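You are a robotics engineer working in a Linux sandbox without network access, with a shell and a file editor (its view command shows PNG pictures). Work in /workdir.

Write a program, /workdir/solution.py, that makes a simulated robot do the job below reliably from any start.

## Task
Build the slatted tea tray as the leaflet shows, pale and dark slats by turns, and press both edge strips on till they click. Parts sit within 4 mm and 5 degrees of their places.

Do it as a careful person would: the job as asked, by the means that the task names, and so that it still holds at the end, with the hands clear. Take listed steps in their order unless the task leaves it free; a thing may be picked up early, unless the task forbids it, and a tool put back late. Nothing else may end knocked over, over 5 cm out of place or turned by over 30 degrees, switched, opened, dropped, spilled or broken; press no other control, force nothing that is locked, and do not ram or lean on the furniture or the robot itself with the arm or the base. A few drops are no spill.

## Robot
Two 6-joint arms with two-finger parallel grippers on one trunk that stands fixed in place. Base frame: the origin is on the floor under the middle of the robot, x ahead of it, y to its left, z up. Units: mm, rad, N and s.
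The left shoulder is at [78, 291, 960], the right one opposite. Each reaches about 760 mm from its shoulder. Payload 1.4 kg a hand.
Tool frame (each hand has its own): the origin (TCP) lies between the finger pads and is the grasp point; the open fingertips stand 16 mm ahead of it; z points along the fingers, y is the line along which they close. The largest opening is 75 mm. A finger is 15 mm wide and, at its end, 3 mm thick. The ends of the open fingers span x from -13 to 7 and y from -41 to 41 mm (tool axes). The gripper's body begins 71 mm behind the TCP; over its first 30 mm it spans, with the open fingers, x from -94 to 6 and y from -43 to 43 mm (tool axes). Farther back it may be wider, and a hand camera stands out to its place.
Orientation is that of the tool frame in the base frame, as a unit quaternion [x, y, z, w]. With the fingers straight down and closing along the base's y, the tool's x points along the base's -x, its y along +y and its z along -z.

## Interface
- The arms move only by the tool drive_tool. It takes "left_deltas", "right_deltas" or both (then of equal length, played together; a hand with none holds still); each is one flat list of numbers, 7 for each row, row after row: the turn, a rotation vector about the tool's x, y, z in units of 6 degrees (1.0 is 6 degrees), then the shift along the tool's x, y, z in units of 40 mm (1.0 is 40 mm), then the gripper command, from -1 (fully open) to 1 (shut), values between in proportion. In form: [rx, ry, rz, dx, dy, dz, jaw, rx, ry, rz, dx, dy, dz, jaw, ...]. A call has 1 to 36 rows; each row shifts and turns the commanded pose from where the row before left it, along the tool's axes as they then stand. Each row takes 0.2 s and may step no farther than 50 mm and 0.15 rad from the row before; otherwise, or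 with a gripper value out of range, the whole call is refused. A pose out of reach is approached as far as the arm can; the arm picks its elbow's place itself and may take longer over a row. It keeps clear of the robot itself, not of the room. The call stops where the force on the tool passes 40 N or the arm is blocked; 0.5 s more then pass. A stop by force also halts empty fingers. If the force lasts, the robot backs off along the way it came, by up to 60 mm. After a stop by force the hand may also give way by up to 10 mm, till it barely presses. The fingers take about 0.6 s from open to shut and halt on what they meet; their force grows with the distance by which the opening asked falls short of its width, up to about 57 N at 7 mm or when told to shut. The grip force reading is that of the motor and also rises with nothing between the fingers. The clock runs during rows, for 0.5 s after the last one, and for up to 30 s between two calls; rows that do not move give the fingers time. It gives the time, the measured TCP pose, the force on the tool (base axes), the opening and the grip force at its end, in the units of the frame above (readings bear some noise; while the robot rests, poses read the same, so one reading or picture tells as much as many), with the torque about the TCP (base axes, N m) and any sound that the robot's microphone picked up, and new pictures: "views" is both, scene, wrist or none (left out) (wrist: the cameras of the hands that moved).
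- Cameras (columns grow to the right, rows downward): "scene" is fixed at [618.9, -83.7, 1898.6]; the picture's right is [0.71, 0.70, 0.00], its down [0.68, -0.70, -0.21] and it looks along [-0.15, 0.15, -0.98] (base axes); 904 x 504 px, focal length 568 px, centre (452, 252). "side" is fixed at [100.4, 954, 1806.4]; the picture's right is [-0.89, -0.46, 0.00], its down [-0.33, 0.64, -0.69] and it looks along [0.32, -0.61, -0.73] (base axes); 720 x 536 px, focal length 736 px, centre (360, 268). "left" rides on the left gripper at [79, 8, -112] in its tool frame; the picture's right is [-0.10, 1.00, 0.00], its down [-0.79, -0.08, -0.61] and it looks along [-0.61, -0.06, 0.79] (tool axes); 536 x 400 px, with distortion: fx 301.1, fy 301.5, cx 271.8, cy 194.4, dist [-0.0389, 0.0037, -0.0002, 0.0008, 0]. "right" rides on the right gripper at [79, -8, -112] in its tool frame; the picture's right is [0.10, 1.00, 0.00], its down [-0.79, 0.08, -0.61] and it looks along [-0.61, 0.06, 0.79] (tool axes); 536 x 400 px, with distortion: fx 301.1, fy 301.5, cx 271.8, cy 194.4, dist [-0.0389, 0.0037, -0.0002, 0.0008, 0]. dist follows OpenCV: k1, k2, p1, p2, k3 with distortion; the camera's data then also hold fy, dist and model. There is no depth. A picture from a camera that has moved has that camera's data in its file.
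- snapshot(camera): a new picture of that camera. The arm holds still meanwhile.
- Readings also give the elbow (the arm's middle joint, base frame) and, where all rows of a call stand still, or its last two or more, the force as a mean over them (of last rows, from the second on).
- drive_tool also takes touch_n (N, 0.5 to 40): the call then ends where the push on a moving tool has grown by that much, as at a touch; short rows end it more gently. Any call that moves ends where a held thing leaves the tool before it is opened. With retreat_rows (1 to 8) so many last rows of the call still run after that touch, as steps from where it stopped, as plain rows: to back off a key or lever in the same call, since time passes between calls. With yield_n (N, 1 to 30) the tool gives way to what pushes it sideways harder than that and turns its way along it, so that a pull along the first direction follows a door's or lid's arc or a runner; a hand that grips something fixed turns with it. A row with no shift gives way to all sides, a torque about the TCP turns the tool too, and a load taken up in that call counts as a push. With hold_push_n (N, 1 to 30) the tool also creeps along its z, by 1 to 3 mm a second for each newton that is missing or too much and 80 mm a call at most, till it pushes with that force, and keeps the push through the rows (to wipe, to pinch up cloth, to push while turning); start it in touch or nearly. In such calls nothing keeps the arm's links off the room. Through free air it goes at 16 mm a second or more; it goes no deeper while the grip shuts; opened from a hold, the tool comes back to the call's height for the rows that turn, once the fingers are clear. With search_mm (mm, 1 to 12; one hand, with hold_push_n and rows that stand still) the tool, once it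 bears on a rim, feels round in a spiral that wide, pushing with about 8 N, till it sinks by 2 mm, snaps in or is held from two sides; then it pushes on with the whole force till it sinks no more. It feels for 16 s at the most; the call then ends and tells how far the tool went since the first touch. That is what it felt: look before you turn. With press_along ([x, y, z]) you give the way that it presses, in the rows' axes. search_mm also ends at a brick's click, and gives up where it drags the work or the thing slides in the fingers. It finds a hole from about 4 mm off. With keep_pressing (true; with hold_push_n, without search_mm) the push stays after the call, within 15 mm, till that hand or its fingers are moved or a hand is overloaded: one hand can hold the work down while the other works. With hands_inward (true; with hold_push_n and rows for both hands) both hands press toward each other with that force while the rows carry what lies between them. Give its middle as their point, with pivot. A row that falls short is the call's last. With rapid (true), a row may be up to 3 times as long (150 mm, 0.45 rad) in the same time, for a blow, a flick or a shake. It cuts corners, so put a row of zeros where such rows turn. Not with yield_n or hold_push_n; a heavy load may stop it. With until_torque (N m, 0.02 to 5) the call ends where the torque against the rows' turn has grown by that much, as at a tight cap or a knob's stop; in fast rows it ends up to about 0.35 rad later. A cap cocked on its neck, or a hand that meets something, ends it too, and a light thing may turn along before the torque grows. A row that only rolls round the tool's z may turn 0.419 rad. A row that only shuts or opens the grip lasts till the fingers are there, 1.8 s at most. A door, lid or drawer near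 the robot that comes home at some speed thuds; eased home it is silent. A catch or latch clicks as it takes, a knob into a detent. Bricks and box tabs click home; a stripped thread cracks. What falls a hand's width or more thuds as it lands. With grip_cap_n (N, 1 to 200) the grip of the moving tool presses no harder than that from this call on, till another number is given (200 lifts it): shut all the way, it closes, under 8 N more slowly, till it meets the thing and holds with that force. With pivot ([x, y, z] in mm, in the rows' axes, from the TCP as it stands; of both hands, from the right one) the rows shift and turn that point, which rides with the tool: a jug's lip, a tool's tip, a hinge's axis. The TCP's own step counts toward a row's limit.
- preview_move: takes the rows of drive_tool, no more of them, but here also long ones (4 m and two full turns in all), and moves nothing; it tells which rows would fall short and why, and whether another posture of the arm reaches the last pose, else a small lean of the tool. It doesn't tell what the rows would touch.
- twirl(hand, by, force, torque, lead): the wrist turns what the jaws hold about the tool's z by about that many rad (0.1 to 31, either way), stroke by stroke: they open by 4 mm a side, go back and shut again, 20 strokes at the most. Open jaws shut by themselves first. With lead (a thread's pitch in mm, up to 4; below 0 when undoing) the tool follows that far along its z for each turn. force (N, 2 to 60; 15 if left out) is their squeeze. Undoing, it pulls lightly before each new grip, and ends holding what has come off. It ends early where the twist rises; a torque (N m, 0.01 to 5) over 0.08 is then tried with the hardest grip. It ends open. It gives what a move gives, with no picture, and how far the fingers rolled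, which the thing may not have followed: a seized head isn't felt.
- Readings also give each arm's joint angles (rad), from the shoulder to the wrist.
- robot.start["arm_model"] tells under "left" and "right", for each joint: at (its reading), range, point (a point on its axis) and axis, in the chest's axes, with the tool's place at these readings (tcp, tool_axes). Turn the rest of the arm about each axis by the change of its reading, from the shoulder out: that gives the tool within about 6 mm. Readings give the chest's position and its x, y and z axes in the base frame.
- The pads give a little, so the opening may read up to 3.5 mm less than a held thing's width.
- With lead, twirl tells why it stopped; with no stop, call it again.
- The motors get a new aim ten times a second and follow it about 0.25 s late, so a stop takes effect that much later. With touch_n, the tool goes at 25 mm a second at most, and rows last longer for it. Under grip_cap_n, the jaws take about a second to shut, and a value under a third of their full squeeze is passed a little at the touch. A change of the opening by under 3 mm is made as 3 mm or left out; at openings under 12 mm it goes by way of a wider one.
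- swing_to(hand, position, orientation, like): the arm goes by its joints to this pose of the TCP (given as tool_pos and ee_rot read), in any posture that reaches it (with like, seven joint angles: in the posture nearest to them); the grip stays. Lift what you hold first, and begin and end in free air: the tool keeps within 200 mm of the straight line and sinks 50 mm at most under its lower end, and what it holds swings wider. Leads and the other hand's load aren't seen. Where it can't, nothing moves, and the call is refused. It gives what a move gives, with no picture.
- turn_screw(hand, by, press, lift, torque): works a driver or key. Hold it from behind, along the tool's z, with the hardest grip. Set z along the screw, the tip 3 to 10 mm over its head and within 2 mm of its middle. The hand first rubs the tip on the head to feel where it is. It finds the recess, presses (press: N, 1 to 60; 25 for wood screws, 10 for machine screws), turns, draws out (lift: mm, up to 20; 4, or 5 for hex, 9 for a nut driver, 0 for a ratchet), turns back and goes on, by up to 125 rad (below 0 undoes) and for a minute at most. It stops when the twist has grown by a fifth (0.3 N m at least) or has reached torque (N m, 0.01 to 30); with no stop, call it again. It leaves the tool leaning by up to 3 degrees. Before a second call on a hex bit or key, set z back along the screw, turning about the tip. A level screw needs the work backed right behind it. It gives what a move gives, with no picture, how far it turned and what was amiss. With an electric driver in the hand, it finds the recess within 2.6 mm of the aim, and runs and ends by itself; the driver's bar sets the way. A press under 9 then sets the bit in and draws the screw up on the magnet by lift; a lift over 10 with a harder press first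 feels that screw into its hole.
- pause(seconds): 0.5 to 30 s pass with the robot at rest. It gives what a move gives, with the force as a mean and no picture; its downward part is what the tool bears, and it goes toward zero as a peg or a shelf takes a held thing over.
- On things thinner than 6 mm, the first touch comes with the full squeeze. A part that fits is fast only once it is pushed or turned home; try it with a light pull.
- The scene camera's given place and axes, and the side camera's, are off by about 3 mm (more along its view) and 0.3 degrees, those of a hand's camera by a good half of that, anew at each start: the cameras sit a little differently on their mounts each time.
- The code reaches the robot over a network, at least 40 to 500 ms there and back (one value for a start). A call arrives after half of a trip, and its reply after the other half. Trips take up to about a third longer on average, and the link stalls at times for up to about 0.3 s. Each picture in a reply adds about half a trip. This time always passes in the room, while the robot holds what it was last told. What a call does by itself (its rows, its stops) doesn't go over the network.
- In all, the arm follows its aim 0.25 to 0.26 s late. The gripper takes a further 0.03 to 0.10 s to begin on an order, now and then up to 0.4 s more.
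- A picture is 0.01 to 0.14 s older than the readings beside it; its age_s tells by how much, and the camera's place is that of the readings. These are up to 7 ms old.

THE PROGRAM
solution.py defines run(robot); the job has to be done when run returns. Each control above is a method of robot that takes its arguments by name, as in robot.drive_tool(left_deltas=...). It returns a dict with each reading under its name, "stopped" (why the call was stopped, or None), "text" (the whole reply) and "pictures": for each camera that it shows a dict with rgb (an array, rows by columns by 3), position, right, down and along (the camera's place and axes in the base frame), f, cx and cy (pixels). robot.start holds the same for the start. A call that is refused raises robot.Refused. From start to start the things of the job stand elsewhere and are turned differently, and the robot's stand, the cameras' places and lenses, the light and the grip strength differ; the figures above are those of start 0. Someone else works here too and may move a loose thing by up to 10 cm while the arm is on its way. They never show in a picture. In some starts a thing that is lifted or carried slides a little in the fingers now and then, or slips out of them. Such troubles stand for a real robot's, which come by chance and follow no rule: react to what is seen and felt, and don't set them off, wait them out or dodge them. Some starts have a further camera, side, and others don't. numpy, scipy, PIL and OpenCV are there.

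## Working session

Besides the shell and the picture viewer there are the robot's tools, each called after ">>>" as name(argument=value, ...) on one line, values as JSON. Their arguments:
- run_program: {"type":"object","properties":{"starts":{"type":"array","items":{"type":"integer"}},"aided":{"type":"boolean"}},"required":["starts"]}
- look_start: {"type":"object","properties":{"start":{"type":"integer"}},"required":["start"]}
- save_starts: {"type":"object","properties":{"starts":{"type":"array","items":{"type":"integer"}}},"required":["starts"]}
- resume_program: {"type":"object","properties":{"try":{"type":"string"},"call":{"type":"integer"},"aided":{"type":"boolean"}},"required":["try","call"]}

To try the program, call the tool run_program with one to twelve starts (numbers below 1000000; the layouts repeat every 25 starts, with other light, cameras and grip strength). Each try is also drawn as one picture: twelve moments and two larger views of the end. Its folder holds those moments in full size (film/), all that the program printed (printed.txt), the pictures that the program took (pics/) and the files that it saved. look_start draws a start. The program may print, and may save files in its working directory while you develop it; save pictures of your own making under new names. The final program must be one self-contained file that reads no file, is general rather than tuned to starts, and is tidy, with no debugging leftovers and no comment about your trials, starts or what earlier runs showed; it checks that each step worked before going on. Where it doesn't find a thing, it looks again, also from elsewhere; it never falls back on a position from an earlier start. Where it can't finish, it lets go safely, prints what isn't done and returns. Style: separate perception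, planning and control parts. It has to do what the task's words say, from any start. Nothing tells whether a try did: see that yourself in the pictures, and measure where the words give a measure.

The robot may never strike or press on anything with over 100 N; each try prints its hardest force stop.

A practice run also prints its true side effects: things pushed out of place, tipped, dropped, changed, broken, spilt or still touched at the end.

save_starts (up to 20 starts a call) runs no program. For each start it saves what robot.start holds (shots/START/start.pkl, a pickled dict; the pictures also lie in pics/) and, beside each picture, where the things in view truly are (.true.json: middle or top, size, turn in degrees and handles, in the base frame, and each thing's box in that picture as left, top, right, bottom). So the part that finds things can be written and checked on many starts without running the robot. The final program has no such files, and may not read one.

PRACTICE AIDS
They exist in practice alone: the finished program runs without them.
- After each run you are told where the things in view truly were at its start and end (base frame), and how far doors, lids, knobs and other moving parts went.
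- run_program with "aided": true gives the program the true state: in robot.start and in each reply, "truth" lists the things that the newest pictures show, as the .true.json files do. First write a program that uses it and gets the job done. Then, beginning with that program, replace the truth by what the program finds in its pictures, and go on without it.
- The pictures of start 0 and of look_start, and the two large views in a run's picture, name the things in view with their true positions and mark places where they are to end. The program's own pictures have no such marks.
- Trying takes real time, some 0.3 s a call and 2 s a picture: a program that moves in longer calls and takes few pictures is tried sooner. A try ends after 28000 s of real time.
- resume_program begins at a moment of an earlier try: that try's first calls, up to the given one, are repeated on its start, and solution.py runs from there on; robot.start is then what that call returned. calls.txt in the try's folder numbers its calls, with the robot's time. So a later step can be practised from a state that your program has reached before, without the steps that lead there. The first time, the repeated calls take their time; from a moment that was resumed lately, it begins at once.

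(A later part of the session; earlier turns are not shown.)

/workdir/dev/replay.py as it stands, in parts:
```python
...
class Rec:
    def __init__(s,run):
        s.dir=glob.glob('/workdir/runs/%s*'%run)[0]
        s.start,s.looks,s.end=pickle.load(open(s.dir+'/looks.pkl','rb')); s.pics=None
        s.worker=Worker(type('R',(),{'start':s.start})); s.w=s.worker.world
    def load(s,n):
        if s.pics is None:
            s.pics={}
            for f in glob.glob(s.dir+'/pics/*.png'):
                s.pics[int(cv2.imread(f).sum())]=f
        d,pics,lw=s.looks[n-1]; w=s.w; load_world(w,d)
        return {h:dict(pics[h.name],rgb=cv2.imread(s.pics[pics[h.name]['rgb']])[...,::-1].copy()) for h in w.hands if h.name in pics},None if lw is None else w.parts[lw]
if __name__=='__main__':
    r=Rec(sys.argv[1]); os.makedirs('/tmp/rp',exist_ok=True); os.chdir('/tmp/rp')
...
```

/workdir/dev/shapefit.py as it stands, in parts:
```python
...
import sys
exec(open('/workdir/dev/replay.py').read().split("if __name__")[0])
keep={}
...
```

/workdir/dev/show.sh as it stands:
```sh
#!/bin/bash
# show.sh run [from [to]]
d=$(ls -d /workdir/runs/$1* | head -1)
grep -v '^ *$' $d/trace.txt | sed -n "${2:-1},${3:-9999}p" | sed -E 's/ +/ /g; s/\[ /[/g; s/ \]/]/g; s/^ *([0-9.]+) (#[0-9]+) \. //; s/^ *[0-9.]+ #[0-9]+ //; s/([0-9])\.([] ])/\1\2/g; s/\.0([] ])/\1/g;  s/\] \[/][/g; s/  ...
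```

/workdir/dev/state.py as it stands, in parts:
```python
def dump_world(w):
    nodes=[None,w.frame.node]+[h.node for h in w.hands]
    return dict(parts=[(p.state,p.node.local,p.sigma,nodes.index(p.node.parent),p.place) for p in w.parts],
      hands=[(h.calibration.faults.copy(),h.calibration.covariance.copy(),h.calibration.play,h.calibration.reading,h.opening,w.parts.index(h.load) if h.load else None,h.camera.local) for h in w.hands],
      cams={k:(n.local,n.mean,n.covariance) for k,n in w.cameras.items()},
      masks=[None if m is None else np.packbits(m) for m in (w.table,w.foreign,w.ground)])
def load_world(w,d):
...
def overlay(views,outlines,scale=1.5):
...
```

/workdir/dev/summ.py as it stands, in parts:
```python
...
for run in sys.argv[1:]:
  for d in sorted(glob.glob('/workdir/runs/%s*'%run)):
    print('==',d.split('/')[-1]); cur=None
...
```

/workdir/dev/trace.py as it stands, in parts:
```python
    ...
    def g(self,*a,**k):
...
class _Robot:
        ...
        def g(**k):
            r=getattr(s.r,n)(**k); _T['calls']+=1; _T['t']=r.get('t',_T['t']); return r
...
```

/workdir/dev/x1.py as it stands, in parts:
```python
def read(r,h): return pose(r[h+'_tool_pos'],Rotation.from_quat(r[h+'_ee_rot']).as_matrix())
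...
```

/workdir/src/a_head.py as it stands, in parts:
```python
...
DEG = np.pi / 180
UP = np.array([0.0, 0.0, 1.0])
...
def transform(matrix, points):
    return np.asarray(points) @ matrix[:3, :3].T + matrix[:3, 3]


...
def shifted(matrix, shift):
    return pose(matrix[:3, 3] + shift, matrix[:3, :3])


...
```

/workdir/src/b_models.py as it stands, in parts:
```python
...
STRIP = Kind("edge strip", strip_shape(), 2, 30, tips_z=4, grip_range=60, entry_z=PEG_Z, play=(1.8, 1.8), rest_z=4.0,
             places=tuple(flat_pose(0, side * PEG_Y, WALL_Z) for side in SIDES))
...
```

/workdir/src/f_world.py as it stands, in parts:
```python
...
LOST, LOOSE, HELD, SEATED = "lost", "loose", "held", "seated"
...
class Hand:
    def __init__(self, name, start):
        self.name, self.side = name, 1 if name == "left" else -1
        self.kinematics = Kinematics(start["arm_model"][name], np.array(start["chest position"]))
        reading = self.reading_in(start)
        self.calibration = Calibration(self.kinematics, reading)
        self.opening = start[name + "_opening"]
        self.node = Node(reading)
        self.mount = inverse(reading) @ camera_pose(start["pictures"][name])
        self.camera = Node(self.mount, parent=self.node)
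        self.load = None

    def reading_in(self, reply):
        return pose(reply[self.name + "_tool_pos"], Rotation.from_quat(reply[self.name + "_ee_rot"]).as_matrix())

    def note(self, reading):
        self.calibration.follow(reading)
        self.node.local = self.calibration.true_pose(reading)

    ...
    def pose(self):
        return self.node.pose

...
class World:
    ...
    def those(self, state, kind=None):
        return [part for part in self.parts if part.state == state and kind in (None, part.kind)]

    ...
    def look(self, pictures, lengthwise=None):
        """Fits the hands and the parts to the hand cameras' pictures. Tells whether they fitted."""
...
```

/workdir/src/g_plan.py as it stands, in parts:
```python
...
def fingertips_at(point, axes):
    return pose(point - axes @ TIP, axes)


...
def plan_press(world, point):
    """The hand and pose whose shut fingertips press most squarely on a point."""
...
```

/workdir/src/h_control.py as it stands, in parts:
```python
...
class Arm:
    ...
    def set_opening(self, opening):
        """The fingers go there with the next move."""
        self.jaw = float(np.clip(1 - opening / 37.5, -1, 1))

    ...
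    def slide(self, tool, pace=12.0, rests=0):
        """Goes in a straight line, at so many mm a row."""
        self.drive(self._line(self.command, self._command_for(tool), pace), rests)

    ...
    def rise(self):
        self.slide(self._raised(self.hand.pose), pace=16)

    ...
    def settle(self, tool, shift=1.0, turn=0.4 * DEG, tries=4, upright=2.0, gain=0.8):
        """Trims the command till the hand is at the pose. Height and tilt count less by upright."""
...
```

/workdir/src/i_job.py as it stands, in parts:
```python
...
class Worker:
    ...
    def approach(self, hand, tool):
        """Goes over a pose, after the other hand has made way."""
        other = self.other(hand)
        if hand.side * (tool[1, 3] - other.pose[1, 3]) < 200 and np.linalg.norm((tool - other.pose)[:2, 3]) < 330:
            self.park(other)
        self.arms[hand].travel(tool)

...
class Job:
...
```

View /tmp/m.jpg

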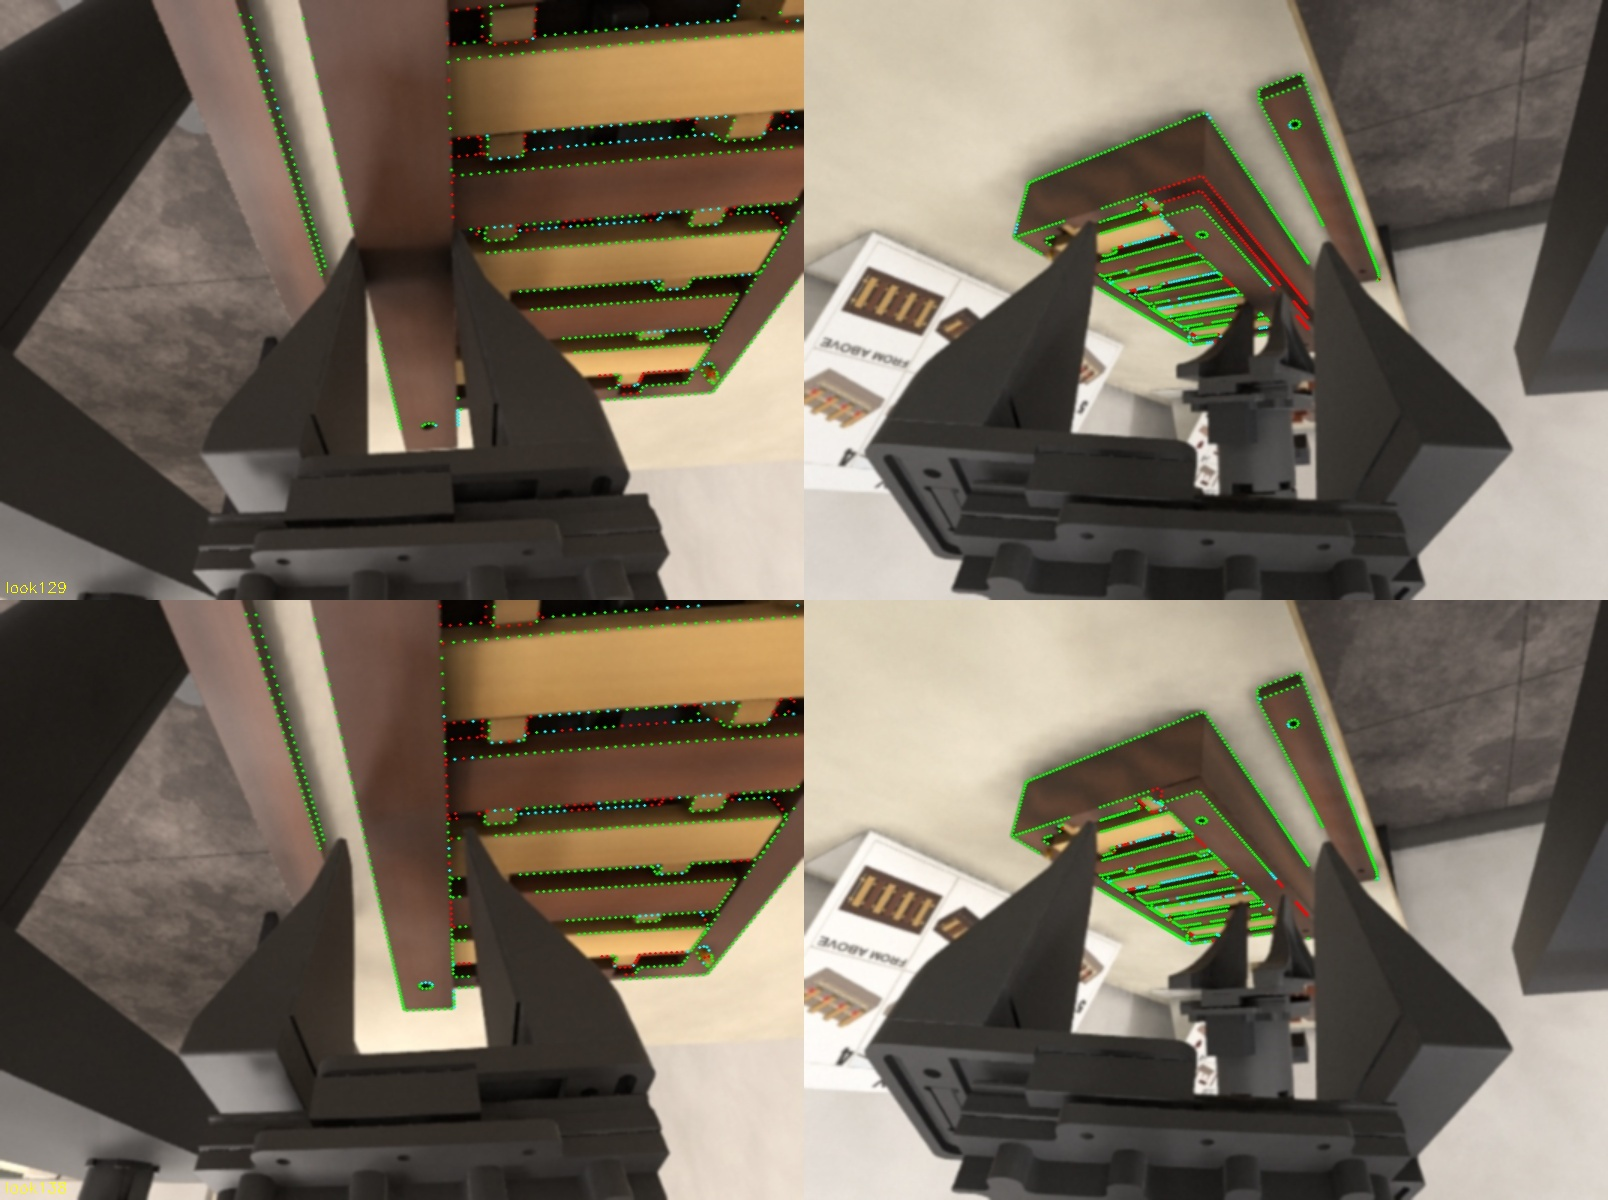

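```bash
cd /workdir && cat > dev/mkres.py <<'E'
# mkres.py run look|end extra.py : builds a solution that resumes with the recorded state
import sys,glob,pickle,base64,zlib,subprocess
d=glob.glob('/workdir/runs/%s*'%sys.argv[1])[0]
start,looks,end=pickle.load(open(d+'/looks.pkl','rb'))
st=end if sys.argv[2]=='end' else looks[int(sys.argv[2])-1][0]
start=dict(start); start['pictures']={k:dict(p,rgb=None) for k,p in start['pictures'].items()}
blob=base64.b64encode(zlib.compress(pickle.dumps((start,st)))).decode()
open('/tmp/res_head.py','w').write('''
import base64,zlib
def resumed(robot):
    start,st=pickle.loads(zlib.decompress(base64.b64decode("%s")))
    now=robot.start; robot=_Robot(robot); robot.start=start
    job=Job(robot); load_world(job.world,st)
    now=robot.pause(seconds=0.5)
    for h,a in job.worker.arms.items():
        h.note(h.reading_in(now)); a.command=h.reading; h.opening=now[h.name+'_opening']; a.set_opening(0 if h.load else h.opening)
    return job
def run(robot):
    job=resumed(robot)
    try: go(job)
    except Exception as e: _p(traceback.format_exc()); print('EXC',repr(e))
    pickle.dump((job.worker.robot.start,_T['looks'],dump_world(job.world)),open('looks.pkl','wb'))
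'''%blob)
subprocess.run(['/workdir/dev/b','/tmp/res_head.py']+sys.argv[3:])
E
cat > dev/x_press.py <<'E'
def go(job):
    w,wk=job.world,job.worker
    near,far=sorted(w.those(SEATED,STRIP),key=lambda p:p.pose[0,3])
    def truth():
        r=wk.robot.snapshot(camera='scene'); print([(t['centre'],t['tilt'],t['foot_top_z']) for t in r['truth'] if 'strip' in t['name']])
    truth()
    for part,x,mode in ((near,0,'step'),(far,0,'hold'),(near,120,'hold'),(near,-120,'hold')):
        spot=np.array([x,0,12.]); push=plan_press(w,transform(part.pose,spot)); arm=wk.arms[push.hand]; h=push.hand
        arm.set_opening(0); wk.approach(h,push.tool); wk.look(h)
        tool=fingertips_at(transform(part.pose,spot),push.tool[:3,:3])
        arm.slide(shifted(tool,8*UP)); arm.settle(shifted(tool,8*UP),2,1.5*DEG); arm.slide(shifted(tool,-4*UP))
        try:
            if mode=='step':
                for d in range(14,64,6): arm.slide(shifted(tool,-d*UP),pace=4)
            else:
                for f in (12,20,30,30):
                    r=wk.robot.drive_tool(**{h.name+'_deltas':[0,0,0,0,0,0,1]*15},hold_push_n=f,views='none')
                    _p(f,r[h.name+'_tool_pos'],r[h.name+'_wrist_force'],[l for l in r['text'].split('\n') if not l.startswith(('left','right','chest','t:'))],[k for k in r if not k.startswith(('left','right','chest'))])
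        except Mishap as e: _p(e)
        truth()
        r=wk.robot.drive_tool(**{h.name+'_deltas':[0,0,0,0,0,-0.5,1]*(4 if mode=='step' else 2)},views='none'); h.note(h.reading_in(r)); arm.command=h.reading; arm.trim*=0
        arm.rise(); truth()
E
python3 dev/mkres.py 014_start3 end dev/x_press.py
```

```text
2133 lines
```

>>> resume_program(try="runs/014_start3", call=924, aided=true)

```text
start 3: the program ran to its end; ended at 1708 s after 64 calls; force stops 1, the hardest at 40 N; side effects: tt strip1 is still touched; picture: runs/016_start3/film.png
truly, at the start (base frame, mm): tea tray frame middle [585.0, 88.0, 775.0], turned -83.0 degrees; drip pan middle [473.0, 448.0, 751.0], turned 5.0 degrees; notched bearer middle [528.0, 334.0, 750.0], turned 1.0 degrees; notched bearer middle [515.0, 292.0, 750.0], turned 1.0 degrees; pale slat middle [346.0, -136.0, 746.0], turned -87.0 degrees; dark slat middle [550.0, -176.0, 746.0], turned -92.0 degrees; pale slat middle [394.0, -209.0, 746.0], turned -87.0 degrees; dark slat middle [600.0, -166.0, 746.0], turned -89.0 degrees; pale slat middle [456.0, -182.0, 746.0], turned -93.0 degrees; dark slat middle [732.0, -159.0, 746.0], turned 70.0 degrees; pale slat middle [507.0, -180.0, 746.0], turned -91.0 degrees; edge strip middle [334.0, 115.0, 746.0], turned -89.0 degrees; edge strip middle [434.0, 106.0, 746.0], turned -94.0 degrees; short upright middle [457.0, 580.0, 790.0], turned -90.0 degrees
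truly, at the end (base frame, mm): tea tray frame middle [445.0, 109.0, 775.0], turned -96.0 degrees; drip pan middle [447.0, 109.0, 763.0], turned -96.0 degrees; notched bearer middle [485.0, 104.0, 786.0], turned -96.0 degrees; notched bearer middle [406.0, 114.0, 786.0], turned -96.0 degrees; pale slat middle [435.0, -1.0, 794.0], turned 173.0 degrees; dark slat middle [439.0, 36.0, 794.0], turned 173.0 degrees; pale slat middle [443.0, 72.0, 794.0], turned 173.0 degrees; dark slat middle [444.0, 109.0, 794.0], turned 173.0 degrees; pale slat middle [448.0, 146.0, 794.0], turned 173.0 degrees; dark slat middle [454.0, 183.0, 794.0], turned -8.0 degrees; pale slat middle [458.0, 219.0, 794.0], turned 173.0 degrees; edge strip middle [521.0, 101.0, 807.0], turned -96.0 degrees; edge strip middle [370.0, 118.0, 807.0], turned -96.0 degrees; short upright middle [457.0, 580.0, 790.0], turned -90.0 degrees; tall upright middle [553.0, 580.0, 826.0], turned -90.0 degrees; short upright middle [457.0, 640.0, 790.0], turned -90.0 degrees
[([536.0, 100.0, 808.0], 0, [802.0, 814.0]), ([385.0, 98.0, 808.0], 0, [802.0, 814.0])]
[([536.0, 100.0, 808.0], 0, [802.0, 814.0]), ([384.0, 98.0, 807.0], 0, [801.0, 813.0])]
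[([536.0, 100.0, 808.0], 0, [802.0, 814.0]), ([384.0, 98.0, 807.0], 0, [801.0, 813.0])]
[([536.0, 100.0, 807.0], 0, [801.0, 813.0]), ([384.0, 98.0, 807.0], 0, [801.0, 813.0])]
[([536.0, 100.0, 807.0], 0, [801.0, 813.0]), ([384.0, 98.0, 807.0], 0, [801.0, 813.0])]
[([522.0, 90.0, 807.0], 0, [801.0, 813.0]), ([371.0, 103.0, 807.0], 0, [801.0, 813.0])]
[([522.0, 90.0, 807.0], 0, [801.0, 813.0]), ([371.0, 103.0, 807.0], 0, [801.0, 813.0])]
[([521.0, 101.0, 807.0], 0, [801.0, 813.0]), ([370.0, 118.0, 807.0], 0, [801.0, 813.0])]
[([521.0, 101.0, 807.0], 0, [801.0, 813.0]), ([370.0, 118.0, 807.0], 0, [801.0, 813.0])]
```

```bash
cd /workdir; dev/show.sh 016 | sed 's/stops so far: 1, the hardest at 40 N//' | cut -c1-330 | sed -n '5,30p'
```

```text
l [384.6 107.2 828.7]e[-0.3 -0.1 12.5][-0 -0.2 0.3]F[1.4 -0.2 8.6] o0 
l [384.4 107 828.1]e[-0.5 -0.4 18][-0.2 -0.3 0.2]F[0.4 -0.2 11.2] o0 
l [384.5 107.2 827.9]e[-0.4 -0.1 23.6][-0 -0.3 0.2]F[1 -1.1 14.1] o0 
l [384.6 107.1 827.4]e[-0.3 -0.1 29.2][-0 -0.3 0.2]F[2.1 -0.7 16.7] o0 
l [384.8 106.9 827.2]e[-0.1 -0.4 35][-0.1 -0.4 0.2]F[-0.1 -0.3 17.9] o0 
l [384.3 107.2 825.4]e[-0.5 0 39.2][-0.1 -0.4 0.2]F[-2.1 0.7 21.6] o0 heard: snap 
l [384.3 107.3 825]e[-0.4 0.2 44.9][-0.1 -0.4 0.2]F[-1.7 1.7 24.8] o0 
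l [384.2 107.2 824.3]e[-0.6 -0 50.3][-0.2 -0.5 0.2]F[-2 2.3 27.2] o0 
l [384.3 107.2 823.7]e[-0.4 0.2 55.7][-0.2 -0.6 0.2]F[-2.8 2 29.9] o0 
l [374.3 114.3 847.1]e[0 1.5 -0.6][0 0.1 0.1]F[2.7 -3.2 1.4] o0 
l [533.7 111 841.5]e[-4.3 2.9 -2.1][0.2 0.2 -0]F[-5.6 2 -1.1] o0 
LOOK 2 ok l[0 0.4 0.2][-0 0.1 0.1] fr90 ed74 be58 pa45 pa34
l [533.8 111.6 835.7]e[-4 3.5 -1.4][0.3 0.4 -0.2]F[3.7 -1.2 2] o0 
l [537.2 109.8 835.6]e[-3.4 4.6 -1.9][0.2 0.6 0.2]F[9.1 -3.9 0.4] o0 
l [537.9 109.5 830]e[-3 3.9 4.3][0.2 0.5 0.1]F[8.5 -4.4 5] o0 
12 [537.4, 94.7, 832.5][-4.2, 0.8, 13.4]['']['stopped', 'text', 't', 'stops so far', 'truth', 'pictures']
20 [538.4, 93.5, 830][-9.4, 4.0, 20.4]['']['stopped', 'text', 't', 'stops so far', 'truth', 'pictures']
30 [540.7, 92.3, 826.3][-11.6, 6.1, 28.3]['heard: snap', '']['stopped', 'text', 't', 'heard', 'stops so far', 'truth', 'pictures']
30 [541.3, 91.4, 826.1][-10.9, 6.0, 30.3]['']['stopped', 'text', 't', 'stops so far', 'truth', 'pictures']
l [540.8 108.1 824.9]e[-0.8 0 -17.8][0 0 0]F[-8.9 4.1 13.9] o0 
l [447 -0.1 813.4]e[61.3 13 -28.5][1.6 -11.8 3.3]F[3 7.2 9.3] o0 
LOOK 3 FAILED l[0.2 -0.5 2.9][-0.2 -0.3 0] fr24 ed2 ed0 be6* be6* pa12 pa0 da0 da6*
l [391.7 -23.8 816.3]e[4.9 -11.7 -21][-3 0.3 -1.6]F[7.7 1 0.6] o0 
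l [380.3 -20.1 821.1]e[-2.8 -17.1 -34.7][-3.6 3 -2.2]F[2.8 3.6 -3.3] o0 
l [356.5 -8 835.2]e[-32.2 -11.2 -35.8][-1.7 10.1 -3.2]F[4 -1.9 -0.3] o0 
l [370.9 -16.4 837.2]e[-41.4 -15.7 -35.4][-1.9 11.3 -3.6]F[7.6 -7.9 -0.5] o0 
```

```bash
cd /workdir && dev/show.sh 016 | grep -c snap; cat > dev/zoom.py <<'E'
# zoom.py run look hand x0 y0 x1 y1 scale [prior]
import os; os.environ['OFFLINE']='1'
import sys
exec(open('/workdir/dev/replay.py').read().split("if __name__")[0])
r=Rec(sys.argv[1]); w=r.w; ims=[]
keep={}
def acc(self,views,outlines): keep.update(v=views,o=outlines); return True
World._accept=acc
for spec in sys.argv[2:]:
    n,hn,x0,y0,x1,y1,S=spec.split(','); x0,y0,x1,y1,S=int(x0),int(y0),int(x1),int(y1),float(S)
    pics,lw=r.load(int(n)); w.look(pics,lw); h=w.hands['lr'.index(hn)]; v=keep['v'][h]
    raw=cv2.resize(pics[h]['rgb'][...,::-1],None,fx=S,fy=S,interpolation=cv2.INTER_CUBIC); ov=overlay({h:v},keep['o'],S)
    c=(slice(int(y0*S),int(y1*S)),slice(int(x0*S),int(x1*S))); g=lambda im:(255*(im/255.)**0.55).astype(np.uint8)
    ims.append(np.hstack([g(raw[c]),g(ov[c])]))
W=max(i.shape[1] for i in ims)
cv2.imwrite('/tmp/m.jpg',np.vstack([cv2.copyMakeBorder(i,0,0,0,W-i.shape[1],0) for i in ims]))
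E
python3 dev/zoom.py 014_start2 21,l,0,0,536,330,1.5 21,r,140,80,360,210,3.6
```

```text
2
```

View /tmp/m.jpg

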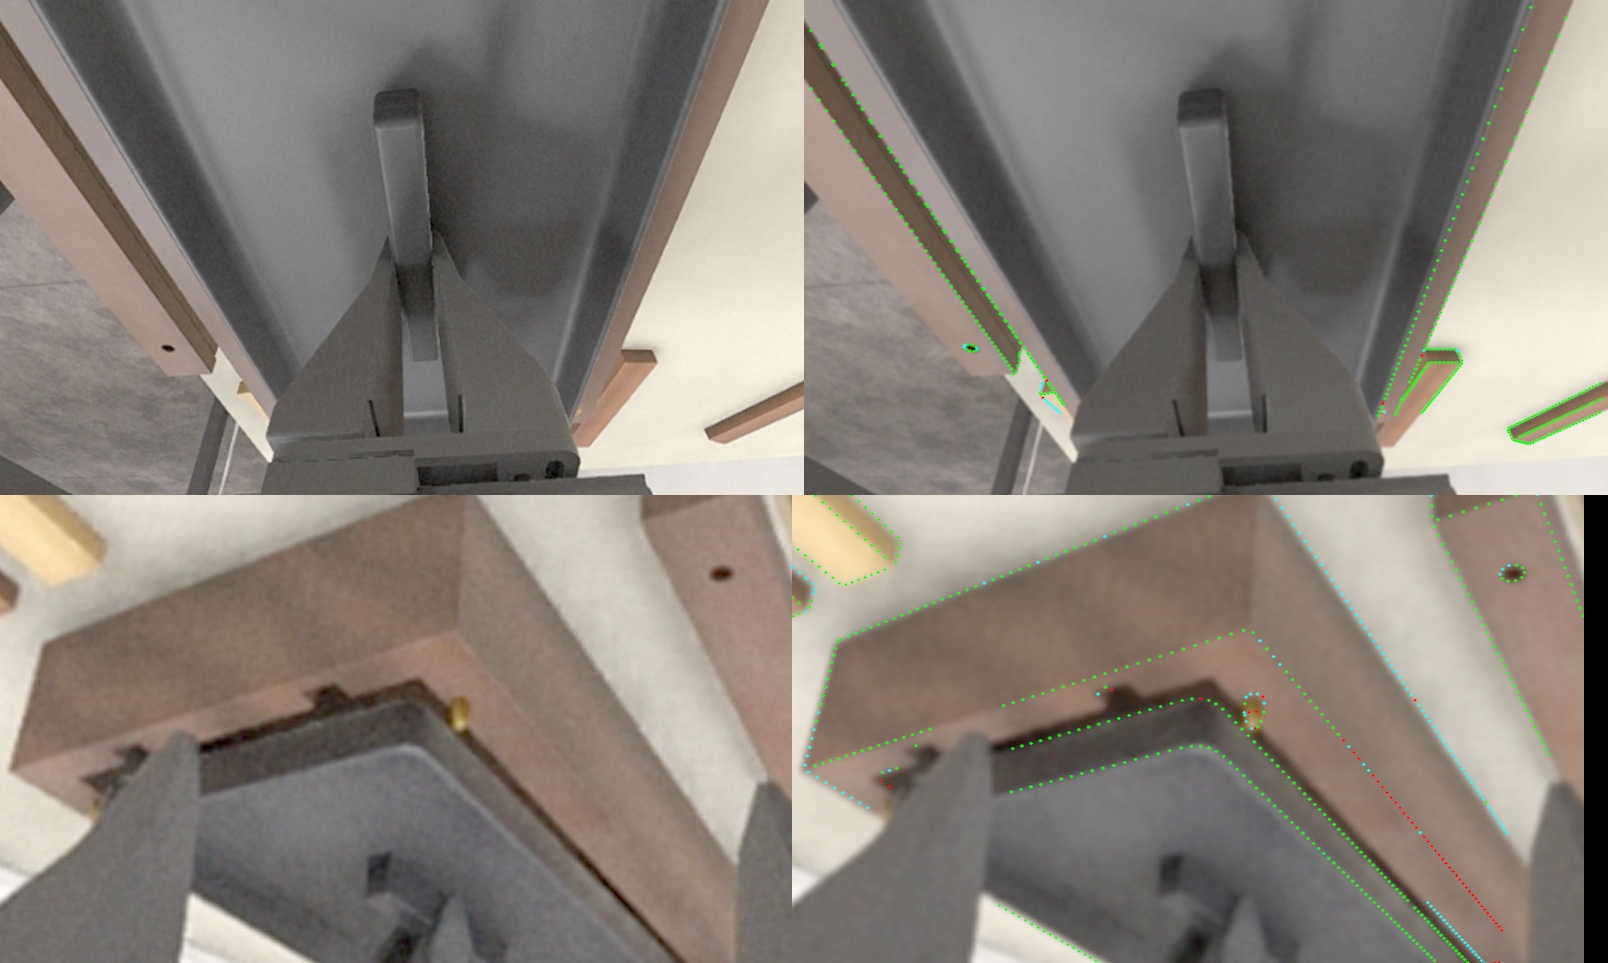

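```bash
cd /workdir && ls . dev src runs && wc -l src/* && cat src/a_head.py src/b_models.py
```

```text
.:
a.png
b.png
dev
m0.png
m1.png
m2.png
pics
runs
shots
solution.py
src
src_old
start0
truth_all.txt

dev:
b
base.py
build.py
crop.py
ed.py
err1.py
explore_head.py
fing.py
geo1.pkl
geo1.py
geo2.pkl
geo2.py
kin0.py
lay.py
lib.py
mkres.py
mont.py
replay.py
shapefit.py
show.sh
state.py
summ.py
test_survey.py
top.py
tour.pkl
tour.py
tourfit.py
trace.py
x1.py
x_fric.py
x_press.py
zoom.py

runs:
003_start0
004_start12
005_start20
006_start22
006_start5
007_start14
007_start22
007_start5
007_start8
008_start5
009_start8
010_start8
011_start8
012_start8
013_start8
014_start2
014_start3
014_start8
015_start2
015_start8
016_start3

src:
a_head.py
b_models.py
c_fit.py
d_survey.py
e_kinematics.py
f_world.py
g_plan.py
h_control.py
i_job.py
  162 src/a_head.py
  155 src/b_models.py
  307 src/c_fit.py
  126 src/d_survey.py
  137 src/e_kinematics.py
  217 src/f_world.py
  323 src/g_plan.py
  163 src/h_control.py
  383 src/i_job.py
 1973 total
"""Builds the slatted tea tray with two arms.

Parts of this file: geometry, the kit's and the robot's models, perception, planning, control
and the job itself. Lengths are in mm and poses are 4 x 4 matrices in the base frame.
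"""
import functools
import itertools
from dataclasses import dataclass

import cv2
import numpy as np
from scipy.spatial import ConvexHull
from scipy.spatial.transform import Rotation

# ======================================================================================
# Geometry
# ======================================================================================

DEG = np.pi / 180
UP = np.array([0.0, 0.0, 1.0])


def rotation(vector):
    return cv2.Rodrigues(np.asarray(vector, float))[0]


def rotation_vector(matrix):
    return Rotation.from_matrix(matrix).as_rotvec()


def pose(position=(0, 0, 0), axes=None):
    matrix = np.eye(4)
    matrix[:3, 3] = position
    if axes is not None:
        matrix[:3, :3] = axes
    return matrix


def flat_pose(x, y, z, yaw=0.0):
    return pose((x, y, z), rotation((0, 0, yaw)))


def inverse(matrix):
    return pose(-matrix[:3, :3].T @ matrix[:3, 3], matrix[:3, :3].T)


def transform(matrix, points):
    return np.asarray(points) @ matrix[:3, :3].T + matrix[:3, 3]


def step_pose(step):
    """The pose for six numbers: a shift and a rotation vector."""
    return pose(step[:3], rotation(step[3:]))


def step_between(start, end):
    """The shift and rotation vector from one pose to another, in the first one's axes."""
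    relative = inverse(start) @ end
    return np.r_[relative[:3, 3], rotation_vector(relative[:3, :3])]


def shifted(matrix, shift):
    return pose(matrix[:3, 3] + shift, matrix[:3, :3])


def blend(start, end, share):
    return start @ step_pose(step_between(start, end) * share)


def yaw_of(matrix):
    return np.arctan2(matrix[1, 0], matrix[0, 0])


def wrap(angle, period=2 * np.pi):
    return (angle + period / 2) % period - period / 2


def unit(vectors):
    return vectors / np.maximum(np.linalg.norm(vectors, axis=-1, keepdims=True), 1e-9)


def spread(shift, turn_deg):
    """Six standard deviations, from those of the shift and of the turn."""
    return np.r_[np.ones(3) * shift, np.ones(3) * turn_deg * DEG]


class Solid:
    """A convex piece of one material."""

    def __init__(self, corners, material):
        self.corners = np.asarray(corners, float)
        self.material = material
        self.hull = ConvexHull(self.corners)
        self.planes = np.unique(np.round(self.hull.equations, 5) + 0.0, axis=0)

    def depth(self, points):
        """Roughly how far the points lie outside; below zero inside."""
        return (points @ self.planes[:, :3].T + self.planes[:, 3]).max(axis=-1)

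    def edges(self):
        """Each edge's two ends and the normals of its two faces."""
        normals = self.hull.equations[:, :3]
        for face, corners in enumerate(self.hull.simplices):
            for k, other in enumerate(self.hull.neighbors[face]):
                if face < other and normals[face] @ normals[other] < 0.999:
                    start, end = self.corners[np.delete(corners, k)]
                    yield start, end, normals[face], normals[other]

    def hit(self, origin, rays):
        """Where rays from one origin enter (inf for a miss), and the normal there."""
        slope = rays @ self.planes[:, :3].T
        slope[np.abs(slope) < 1e-9] = 1e-9
        reach = -(self.planes[:, :3] @ origin + self.planes[:, 3]) / slope
        entries = np.where(slope < 0, reach, -np.inf)
        face, entry = entries.argmax(axis=1), entries.max(axis=1)
        leave = np.where(slope > 0, reach, np.inf).min(axis=1)
        return np.where((entry < leave) & (entry > 0), entry, np.inf), self.planes[face, :3]


def box(xs, ys, zs, material):
    return Solid(list(itertools.product(xs, ys, zs)), material)


def ring(x, y, z, radius, count):
    angles = (np.arange(count) + 0.5) * 2 * np.pi / count
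    return np.c_[x + radius * np.cos(angles), y + radius * np.sin(angles), np.full(count, z)]


class Shape:
    """A union of solids, with points along its edges that can be sought in pictures."""

    def __init__(self, solids, spacing=None):
        self.solids = solids
        corners = np.vstack([solid.corners for solid in solids])
        self.low, self.high = corners.min(axis=0), corners.max(axis=0)
        self.bounds = box(*zip(self.low - 0.1, self.high + 0.1), None)
        self.points = np.zeros((0, 3))
        if spacing:
            self._sample_edges(spacing)

    def _sample_edges(self, spacing):
        found = []
        for solid in self.solids:
            for start, end, first, second in solid.edges():
                length = np.linalg.norm(end - start)
                if length < 1.0:
                    continue
                count = int(np.ceil(length / spacing))
                along = (end - start) / length
                points = start + np.outer((np.arange(count) + 0.5) / count, end - start)
                bare = np.ones(count, bool)
                for normal, other in ((first, second), (second, first)):
                    probes = points + 0.1 * (normal - unit(other - normal * (other @ normal)))
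                    for neighbour in self.solids:
                        if neighbour is not solid and neighbour.material == solid.material:
                            bare &= neighbour.depth(probes) > 0
                found += [np.r_[point, along * length / count, first, second] for point in points[bare]]
        found = np.array(found)
        self.points, self.tangents, self.first_faces, self.second_faces = np.split(found, 4, axis=1)

    def depth(self, points):
        return np.min([solid.depth(points) for solid in self.solids], axis=0)


# ======================================================================================
# Models of the kit. A part's origin is the middle of its underside, x runs along it.
# ======================================================================================

TABLE, PALE, DARK, WALNUT, BLACK, BRASS, HOLE, OTHER = range(8)
COLOURS = np.array([(215, 207, 185), (222, 178, 108), (140, 85, 58), (112, 74, 62), (52, 52, 57),
                    (165, 122, 35), (35, 22, 16), (58, 58, 58)], float)
SIDES = (-1, 1)

TABLE_Z = 740.0
FEET_Z, FLOOR_Z, POCKET_Z, WALL_Z, PEG_Z = 2.7, 12.0, 35.0, 60.2, 70.0
INNER_X, INNER_Y = 136.4, 71.2
POCKET_Y, POCKET_HALF, POCKET_END = 40.0, 6.7, 144.4
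PEG_X, PEG_Y = 120.0, 76.0
NOTCH_PITCH, NOTCH_HALF, NOTCH_Z = 37.0, 12.6, 13.0


def both_ways(half):
    return -half, half


def frame_shape():
    solids = [box(both_ways(150), both_ways(91), (FEET_Z, FLOOR_Z), WALNUT)]
    inner, outer = POCKET_Y - POCKET_HALF, POCKET_Y + POCKET_HALF
    for side in SIDES:
        solids += [box(both_ways(150), (side * INNER_Y, side * 91), (FLOOR_Z, WALL_Z), WALNUT),
                   box((side * INNER_X, side * 150), both_ways(INNER_Y), (FLOOR_Z, POCKET_Z), WALNUT),
                   box((side * POCKET_END, side * 150), both_ways(INNER_Y), (POCKET_Z, WALL_Z), WALNUT)]
        solids += [box((side * INNER_X, side * POCKET_END), span, (POCKET_Z, WALL_Z), WALNUT)
                   for span in ((-INNER_Y, -outer), both_ways(inner), (outer, INNER_Y))]
        for end in SIDES:
            rings = [ring(end * PEG_X, side * PEG_Y, z, radius, 8)
                     for z, radius in ((WALL_Z, 3.0), (WALL_Z + 6.5, 3.0), (PEG_Z, 1.5))]
            solids.append(Solid(np.vstack(rings), BRASS))
    return Shape(solids, 4.0)


def pan_shape():
    """A black tub with a rib for a handle. Only its outer edges show."""
    corners = [(end * (134 - inset - a), side * (69 - inset - b), z) for end in SIDES for side in SIDES
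               for inset, z in ((5, 0), (0, 21)) for a, b in ((0, 7), (2, 2), (7, 0))]
    return Shape([Solid(corners, BLACK)], 4.0)


def bearer_shape():
    solids = [box(both_ways(143), both_ways(6), (0, NOTCH_Z), PALE)]
    for tooth in range(-4, 4):
        start, end = tooth * NOTCH_PITCH + NOTCH_HALF, (tooth + 1) * NOTCH_PITCH - NOTCH_HALF
        foot = (start if tooth > -4 else -143, end if tooth < 3 else 143)
        top = (start + 1.8 if tooth > -4 else -143, end - 1.8 if tooth < 3 else 143)
        solids.append(Solid([(x, side * 6, z) for side in SIDES
                             for span, z in ((foot, NOTCH_Z), (foot, 18), (top, 20)) for x in span], PALE))
    return Shape(solids, 3.0)


def slat_shape(material):
    return Shape([box(both_ways(69.5), both_ways(12), (0, 12), material)], 3.0)


def strip_shape():
    holes = [Solid(np.vstack([ring(end * PEG_X, 0, z, 3.8, 10) for z in (-0.05, 12.05)]), HOLE) for end in SIDES]
    return Shape([box(both_ways(150), both_ways(15), (0, 12), WALNUT)] + holes, 4.0)


@dataclass(eq=False)
class Kind:
    """One sort of part: its shape, how it is held and where it goes in the frame."""

    name: str
    shape: Shape
    count: int
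    grip_width: float = 0.0
    tips_z: float = 3.0         # of the fingertips over the part's underside
    grip_range: float = 0.0     # how far from the middle it may be held
    most_pitch: float = 30 * DEG
    entry_z: float = WALL_Z     # of its underside in the frame, where it first meets something
    play: tuple = (1.0, 1.0)    # along and across, as it goes in
    rest_z: float = 0.0         # over its place, where it lies when let go
    leeway: float = 3.5         # how much higher it may seem, and still be in
    places: tuple = ()

    @property
    def size(self):
        return self.shape.high - self.shape.low

    @property
    def material(self):
        return self.shape.solids[0].material


def slat_kind(name, material, notches):
    places = tuple(flat_pose(notch * NOTCH_PITCH, 0, POCKET_Z + NOTCH_Z, 90 * DEG) for notch in notches)
    return Kind(name, slat_shape(material), len(places), 24, tips_z=2, grip_range=20, play=(1.7, 2.0), places=places)


FRAME = Kind("frame", frame_shape(), 1)
PAN = Kind("drip pan", pan_shape(), 1, 10, tips_z=7, grip_range=24, most_pitch=25 * DEG, play=(3.0, 3.0),
           leeway=14, places=(flat_pose(0, 0, FLOOR_Z),))
BEARER = Kind("bearer", bearer_shape(), 2, 12, grip_range=56, play=(1.4, 0.7), leeway=7,
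              places=tuple(flat_pose(0, side * POCKET_Y, POCKET_Z) for side in SIDES))
PALE_SLAT = slat_kind("pale slat", PALE, (-3, -1, 1, 3))
DARK_SLAT = slat_kind("dark slat", DARK, (-2, 0, 2))
STRIP = Kind("edge strip", strip_shape(), 2, 30, tips_z=4, grip_range=60, entry_z=PEG_Z, play=(1.8, 1.8), rest_z=4.0,
             places=tuple(flat_pose(0, side * PEG_Y, WALL_Z) for side in SIDES))
KINDS = (FRAME, PAN, STRIP, BEARER, PALE_SLAT, DARK_SLAT)
LEAFLET_ORDER = (PAN, BEARER, PALE_SLAT, DARK_SLAT, STRIP)


# ======================================================================================
# Models of the hand, in the tool frame
# ======================================================================================

TIP = np.array([0.0, 0.0, 16.0])
FINGER_SECTIONS = ((16, -8, 7, 3), (-15, -26, 7, 7.5), (-55, -54, 7, 23), (-72, -66, 7, 23))


def finger_shape(side, margin):
    """A finger whose pad lies in the plane y = 0. A section is its z, back, front and thickness."""
    rims = [[(x, side * y, z + margin) for x in (back - margin, front + margin) for y in (-margin, thick + margin)]
            for z, back, front, thick in FINGER_SECTIONS]
    return Shape([Solid(lower + upper, OTHER) for lower, upper in zip(rims, rims[1:])])


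FINGERS = {side: finger_shape(side, 1.2) for side in SIDES}
PALM = Shape([box((-95, 8), both_ways(44), (-105, -62), OTHER), box((-78, -10), both_ways(34), (-200, -105), OTHER)])
CAMERA_MOUNT = Shape([box((62, 108), both_ways(24), (-146, -103), OTHER),
                      box((-10, 80), both_ways(14), (-160, -128), OTHER)])


BODY_POINTS = np.array([*itertools.product(np.linspace(-94, 8, 6), np.linspace(-43, 43, 5), (-71, -101)),
                        *((x, y, z) for x, z in ((68, -120), (90, -104), (108, -127)) for y in (-20, 0, 20))])


@functools.lru_cache(None)
def hand_points(opening):
    """Points all over the hand's surface, to test its clearance."""
    rims = np.array([[(x, side * (opening / 2 + y), z) for side in SIDES for x in np.linspace(back, front, 4)
                      for y in (0, thick)] for z, back, front, thick in FINGER_SECTIONS])
    return np.vstack([np.linspace(lower, upper, 5).reshape(-1, 3) for lower, upper in zip(rims, rims[1:])]
                     + [BODY_POINTS])


DOWN = np.diag([-1.0, 1.0, -1.0])


def hand_axes(yaw, pitch=0.0, roll=0.0):
    """Fingers down and closing across the yaw; the pitch leans them along it, the roll to its left."""
    return rotation((0, 0, yaw)) @ rotation((roll, 0, 0)) @ rotation((0, -pitch, 0)) @ DOWN


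def hand_angles(axes):
    yaw, roll, back = Rotation.from_matrix(axes @ DOWN).as_euler("ZXY")
    return yaw, -back, roll
```

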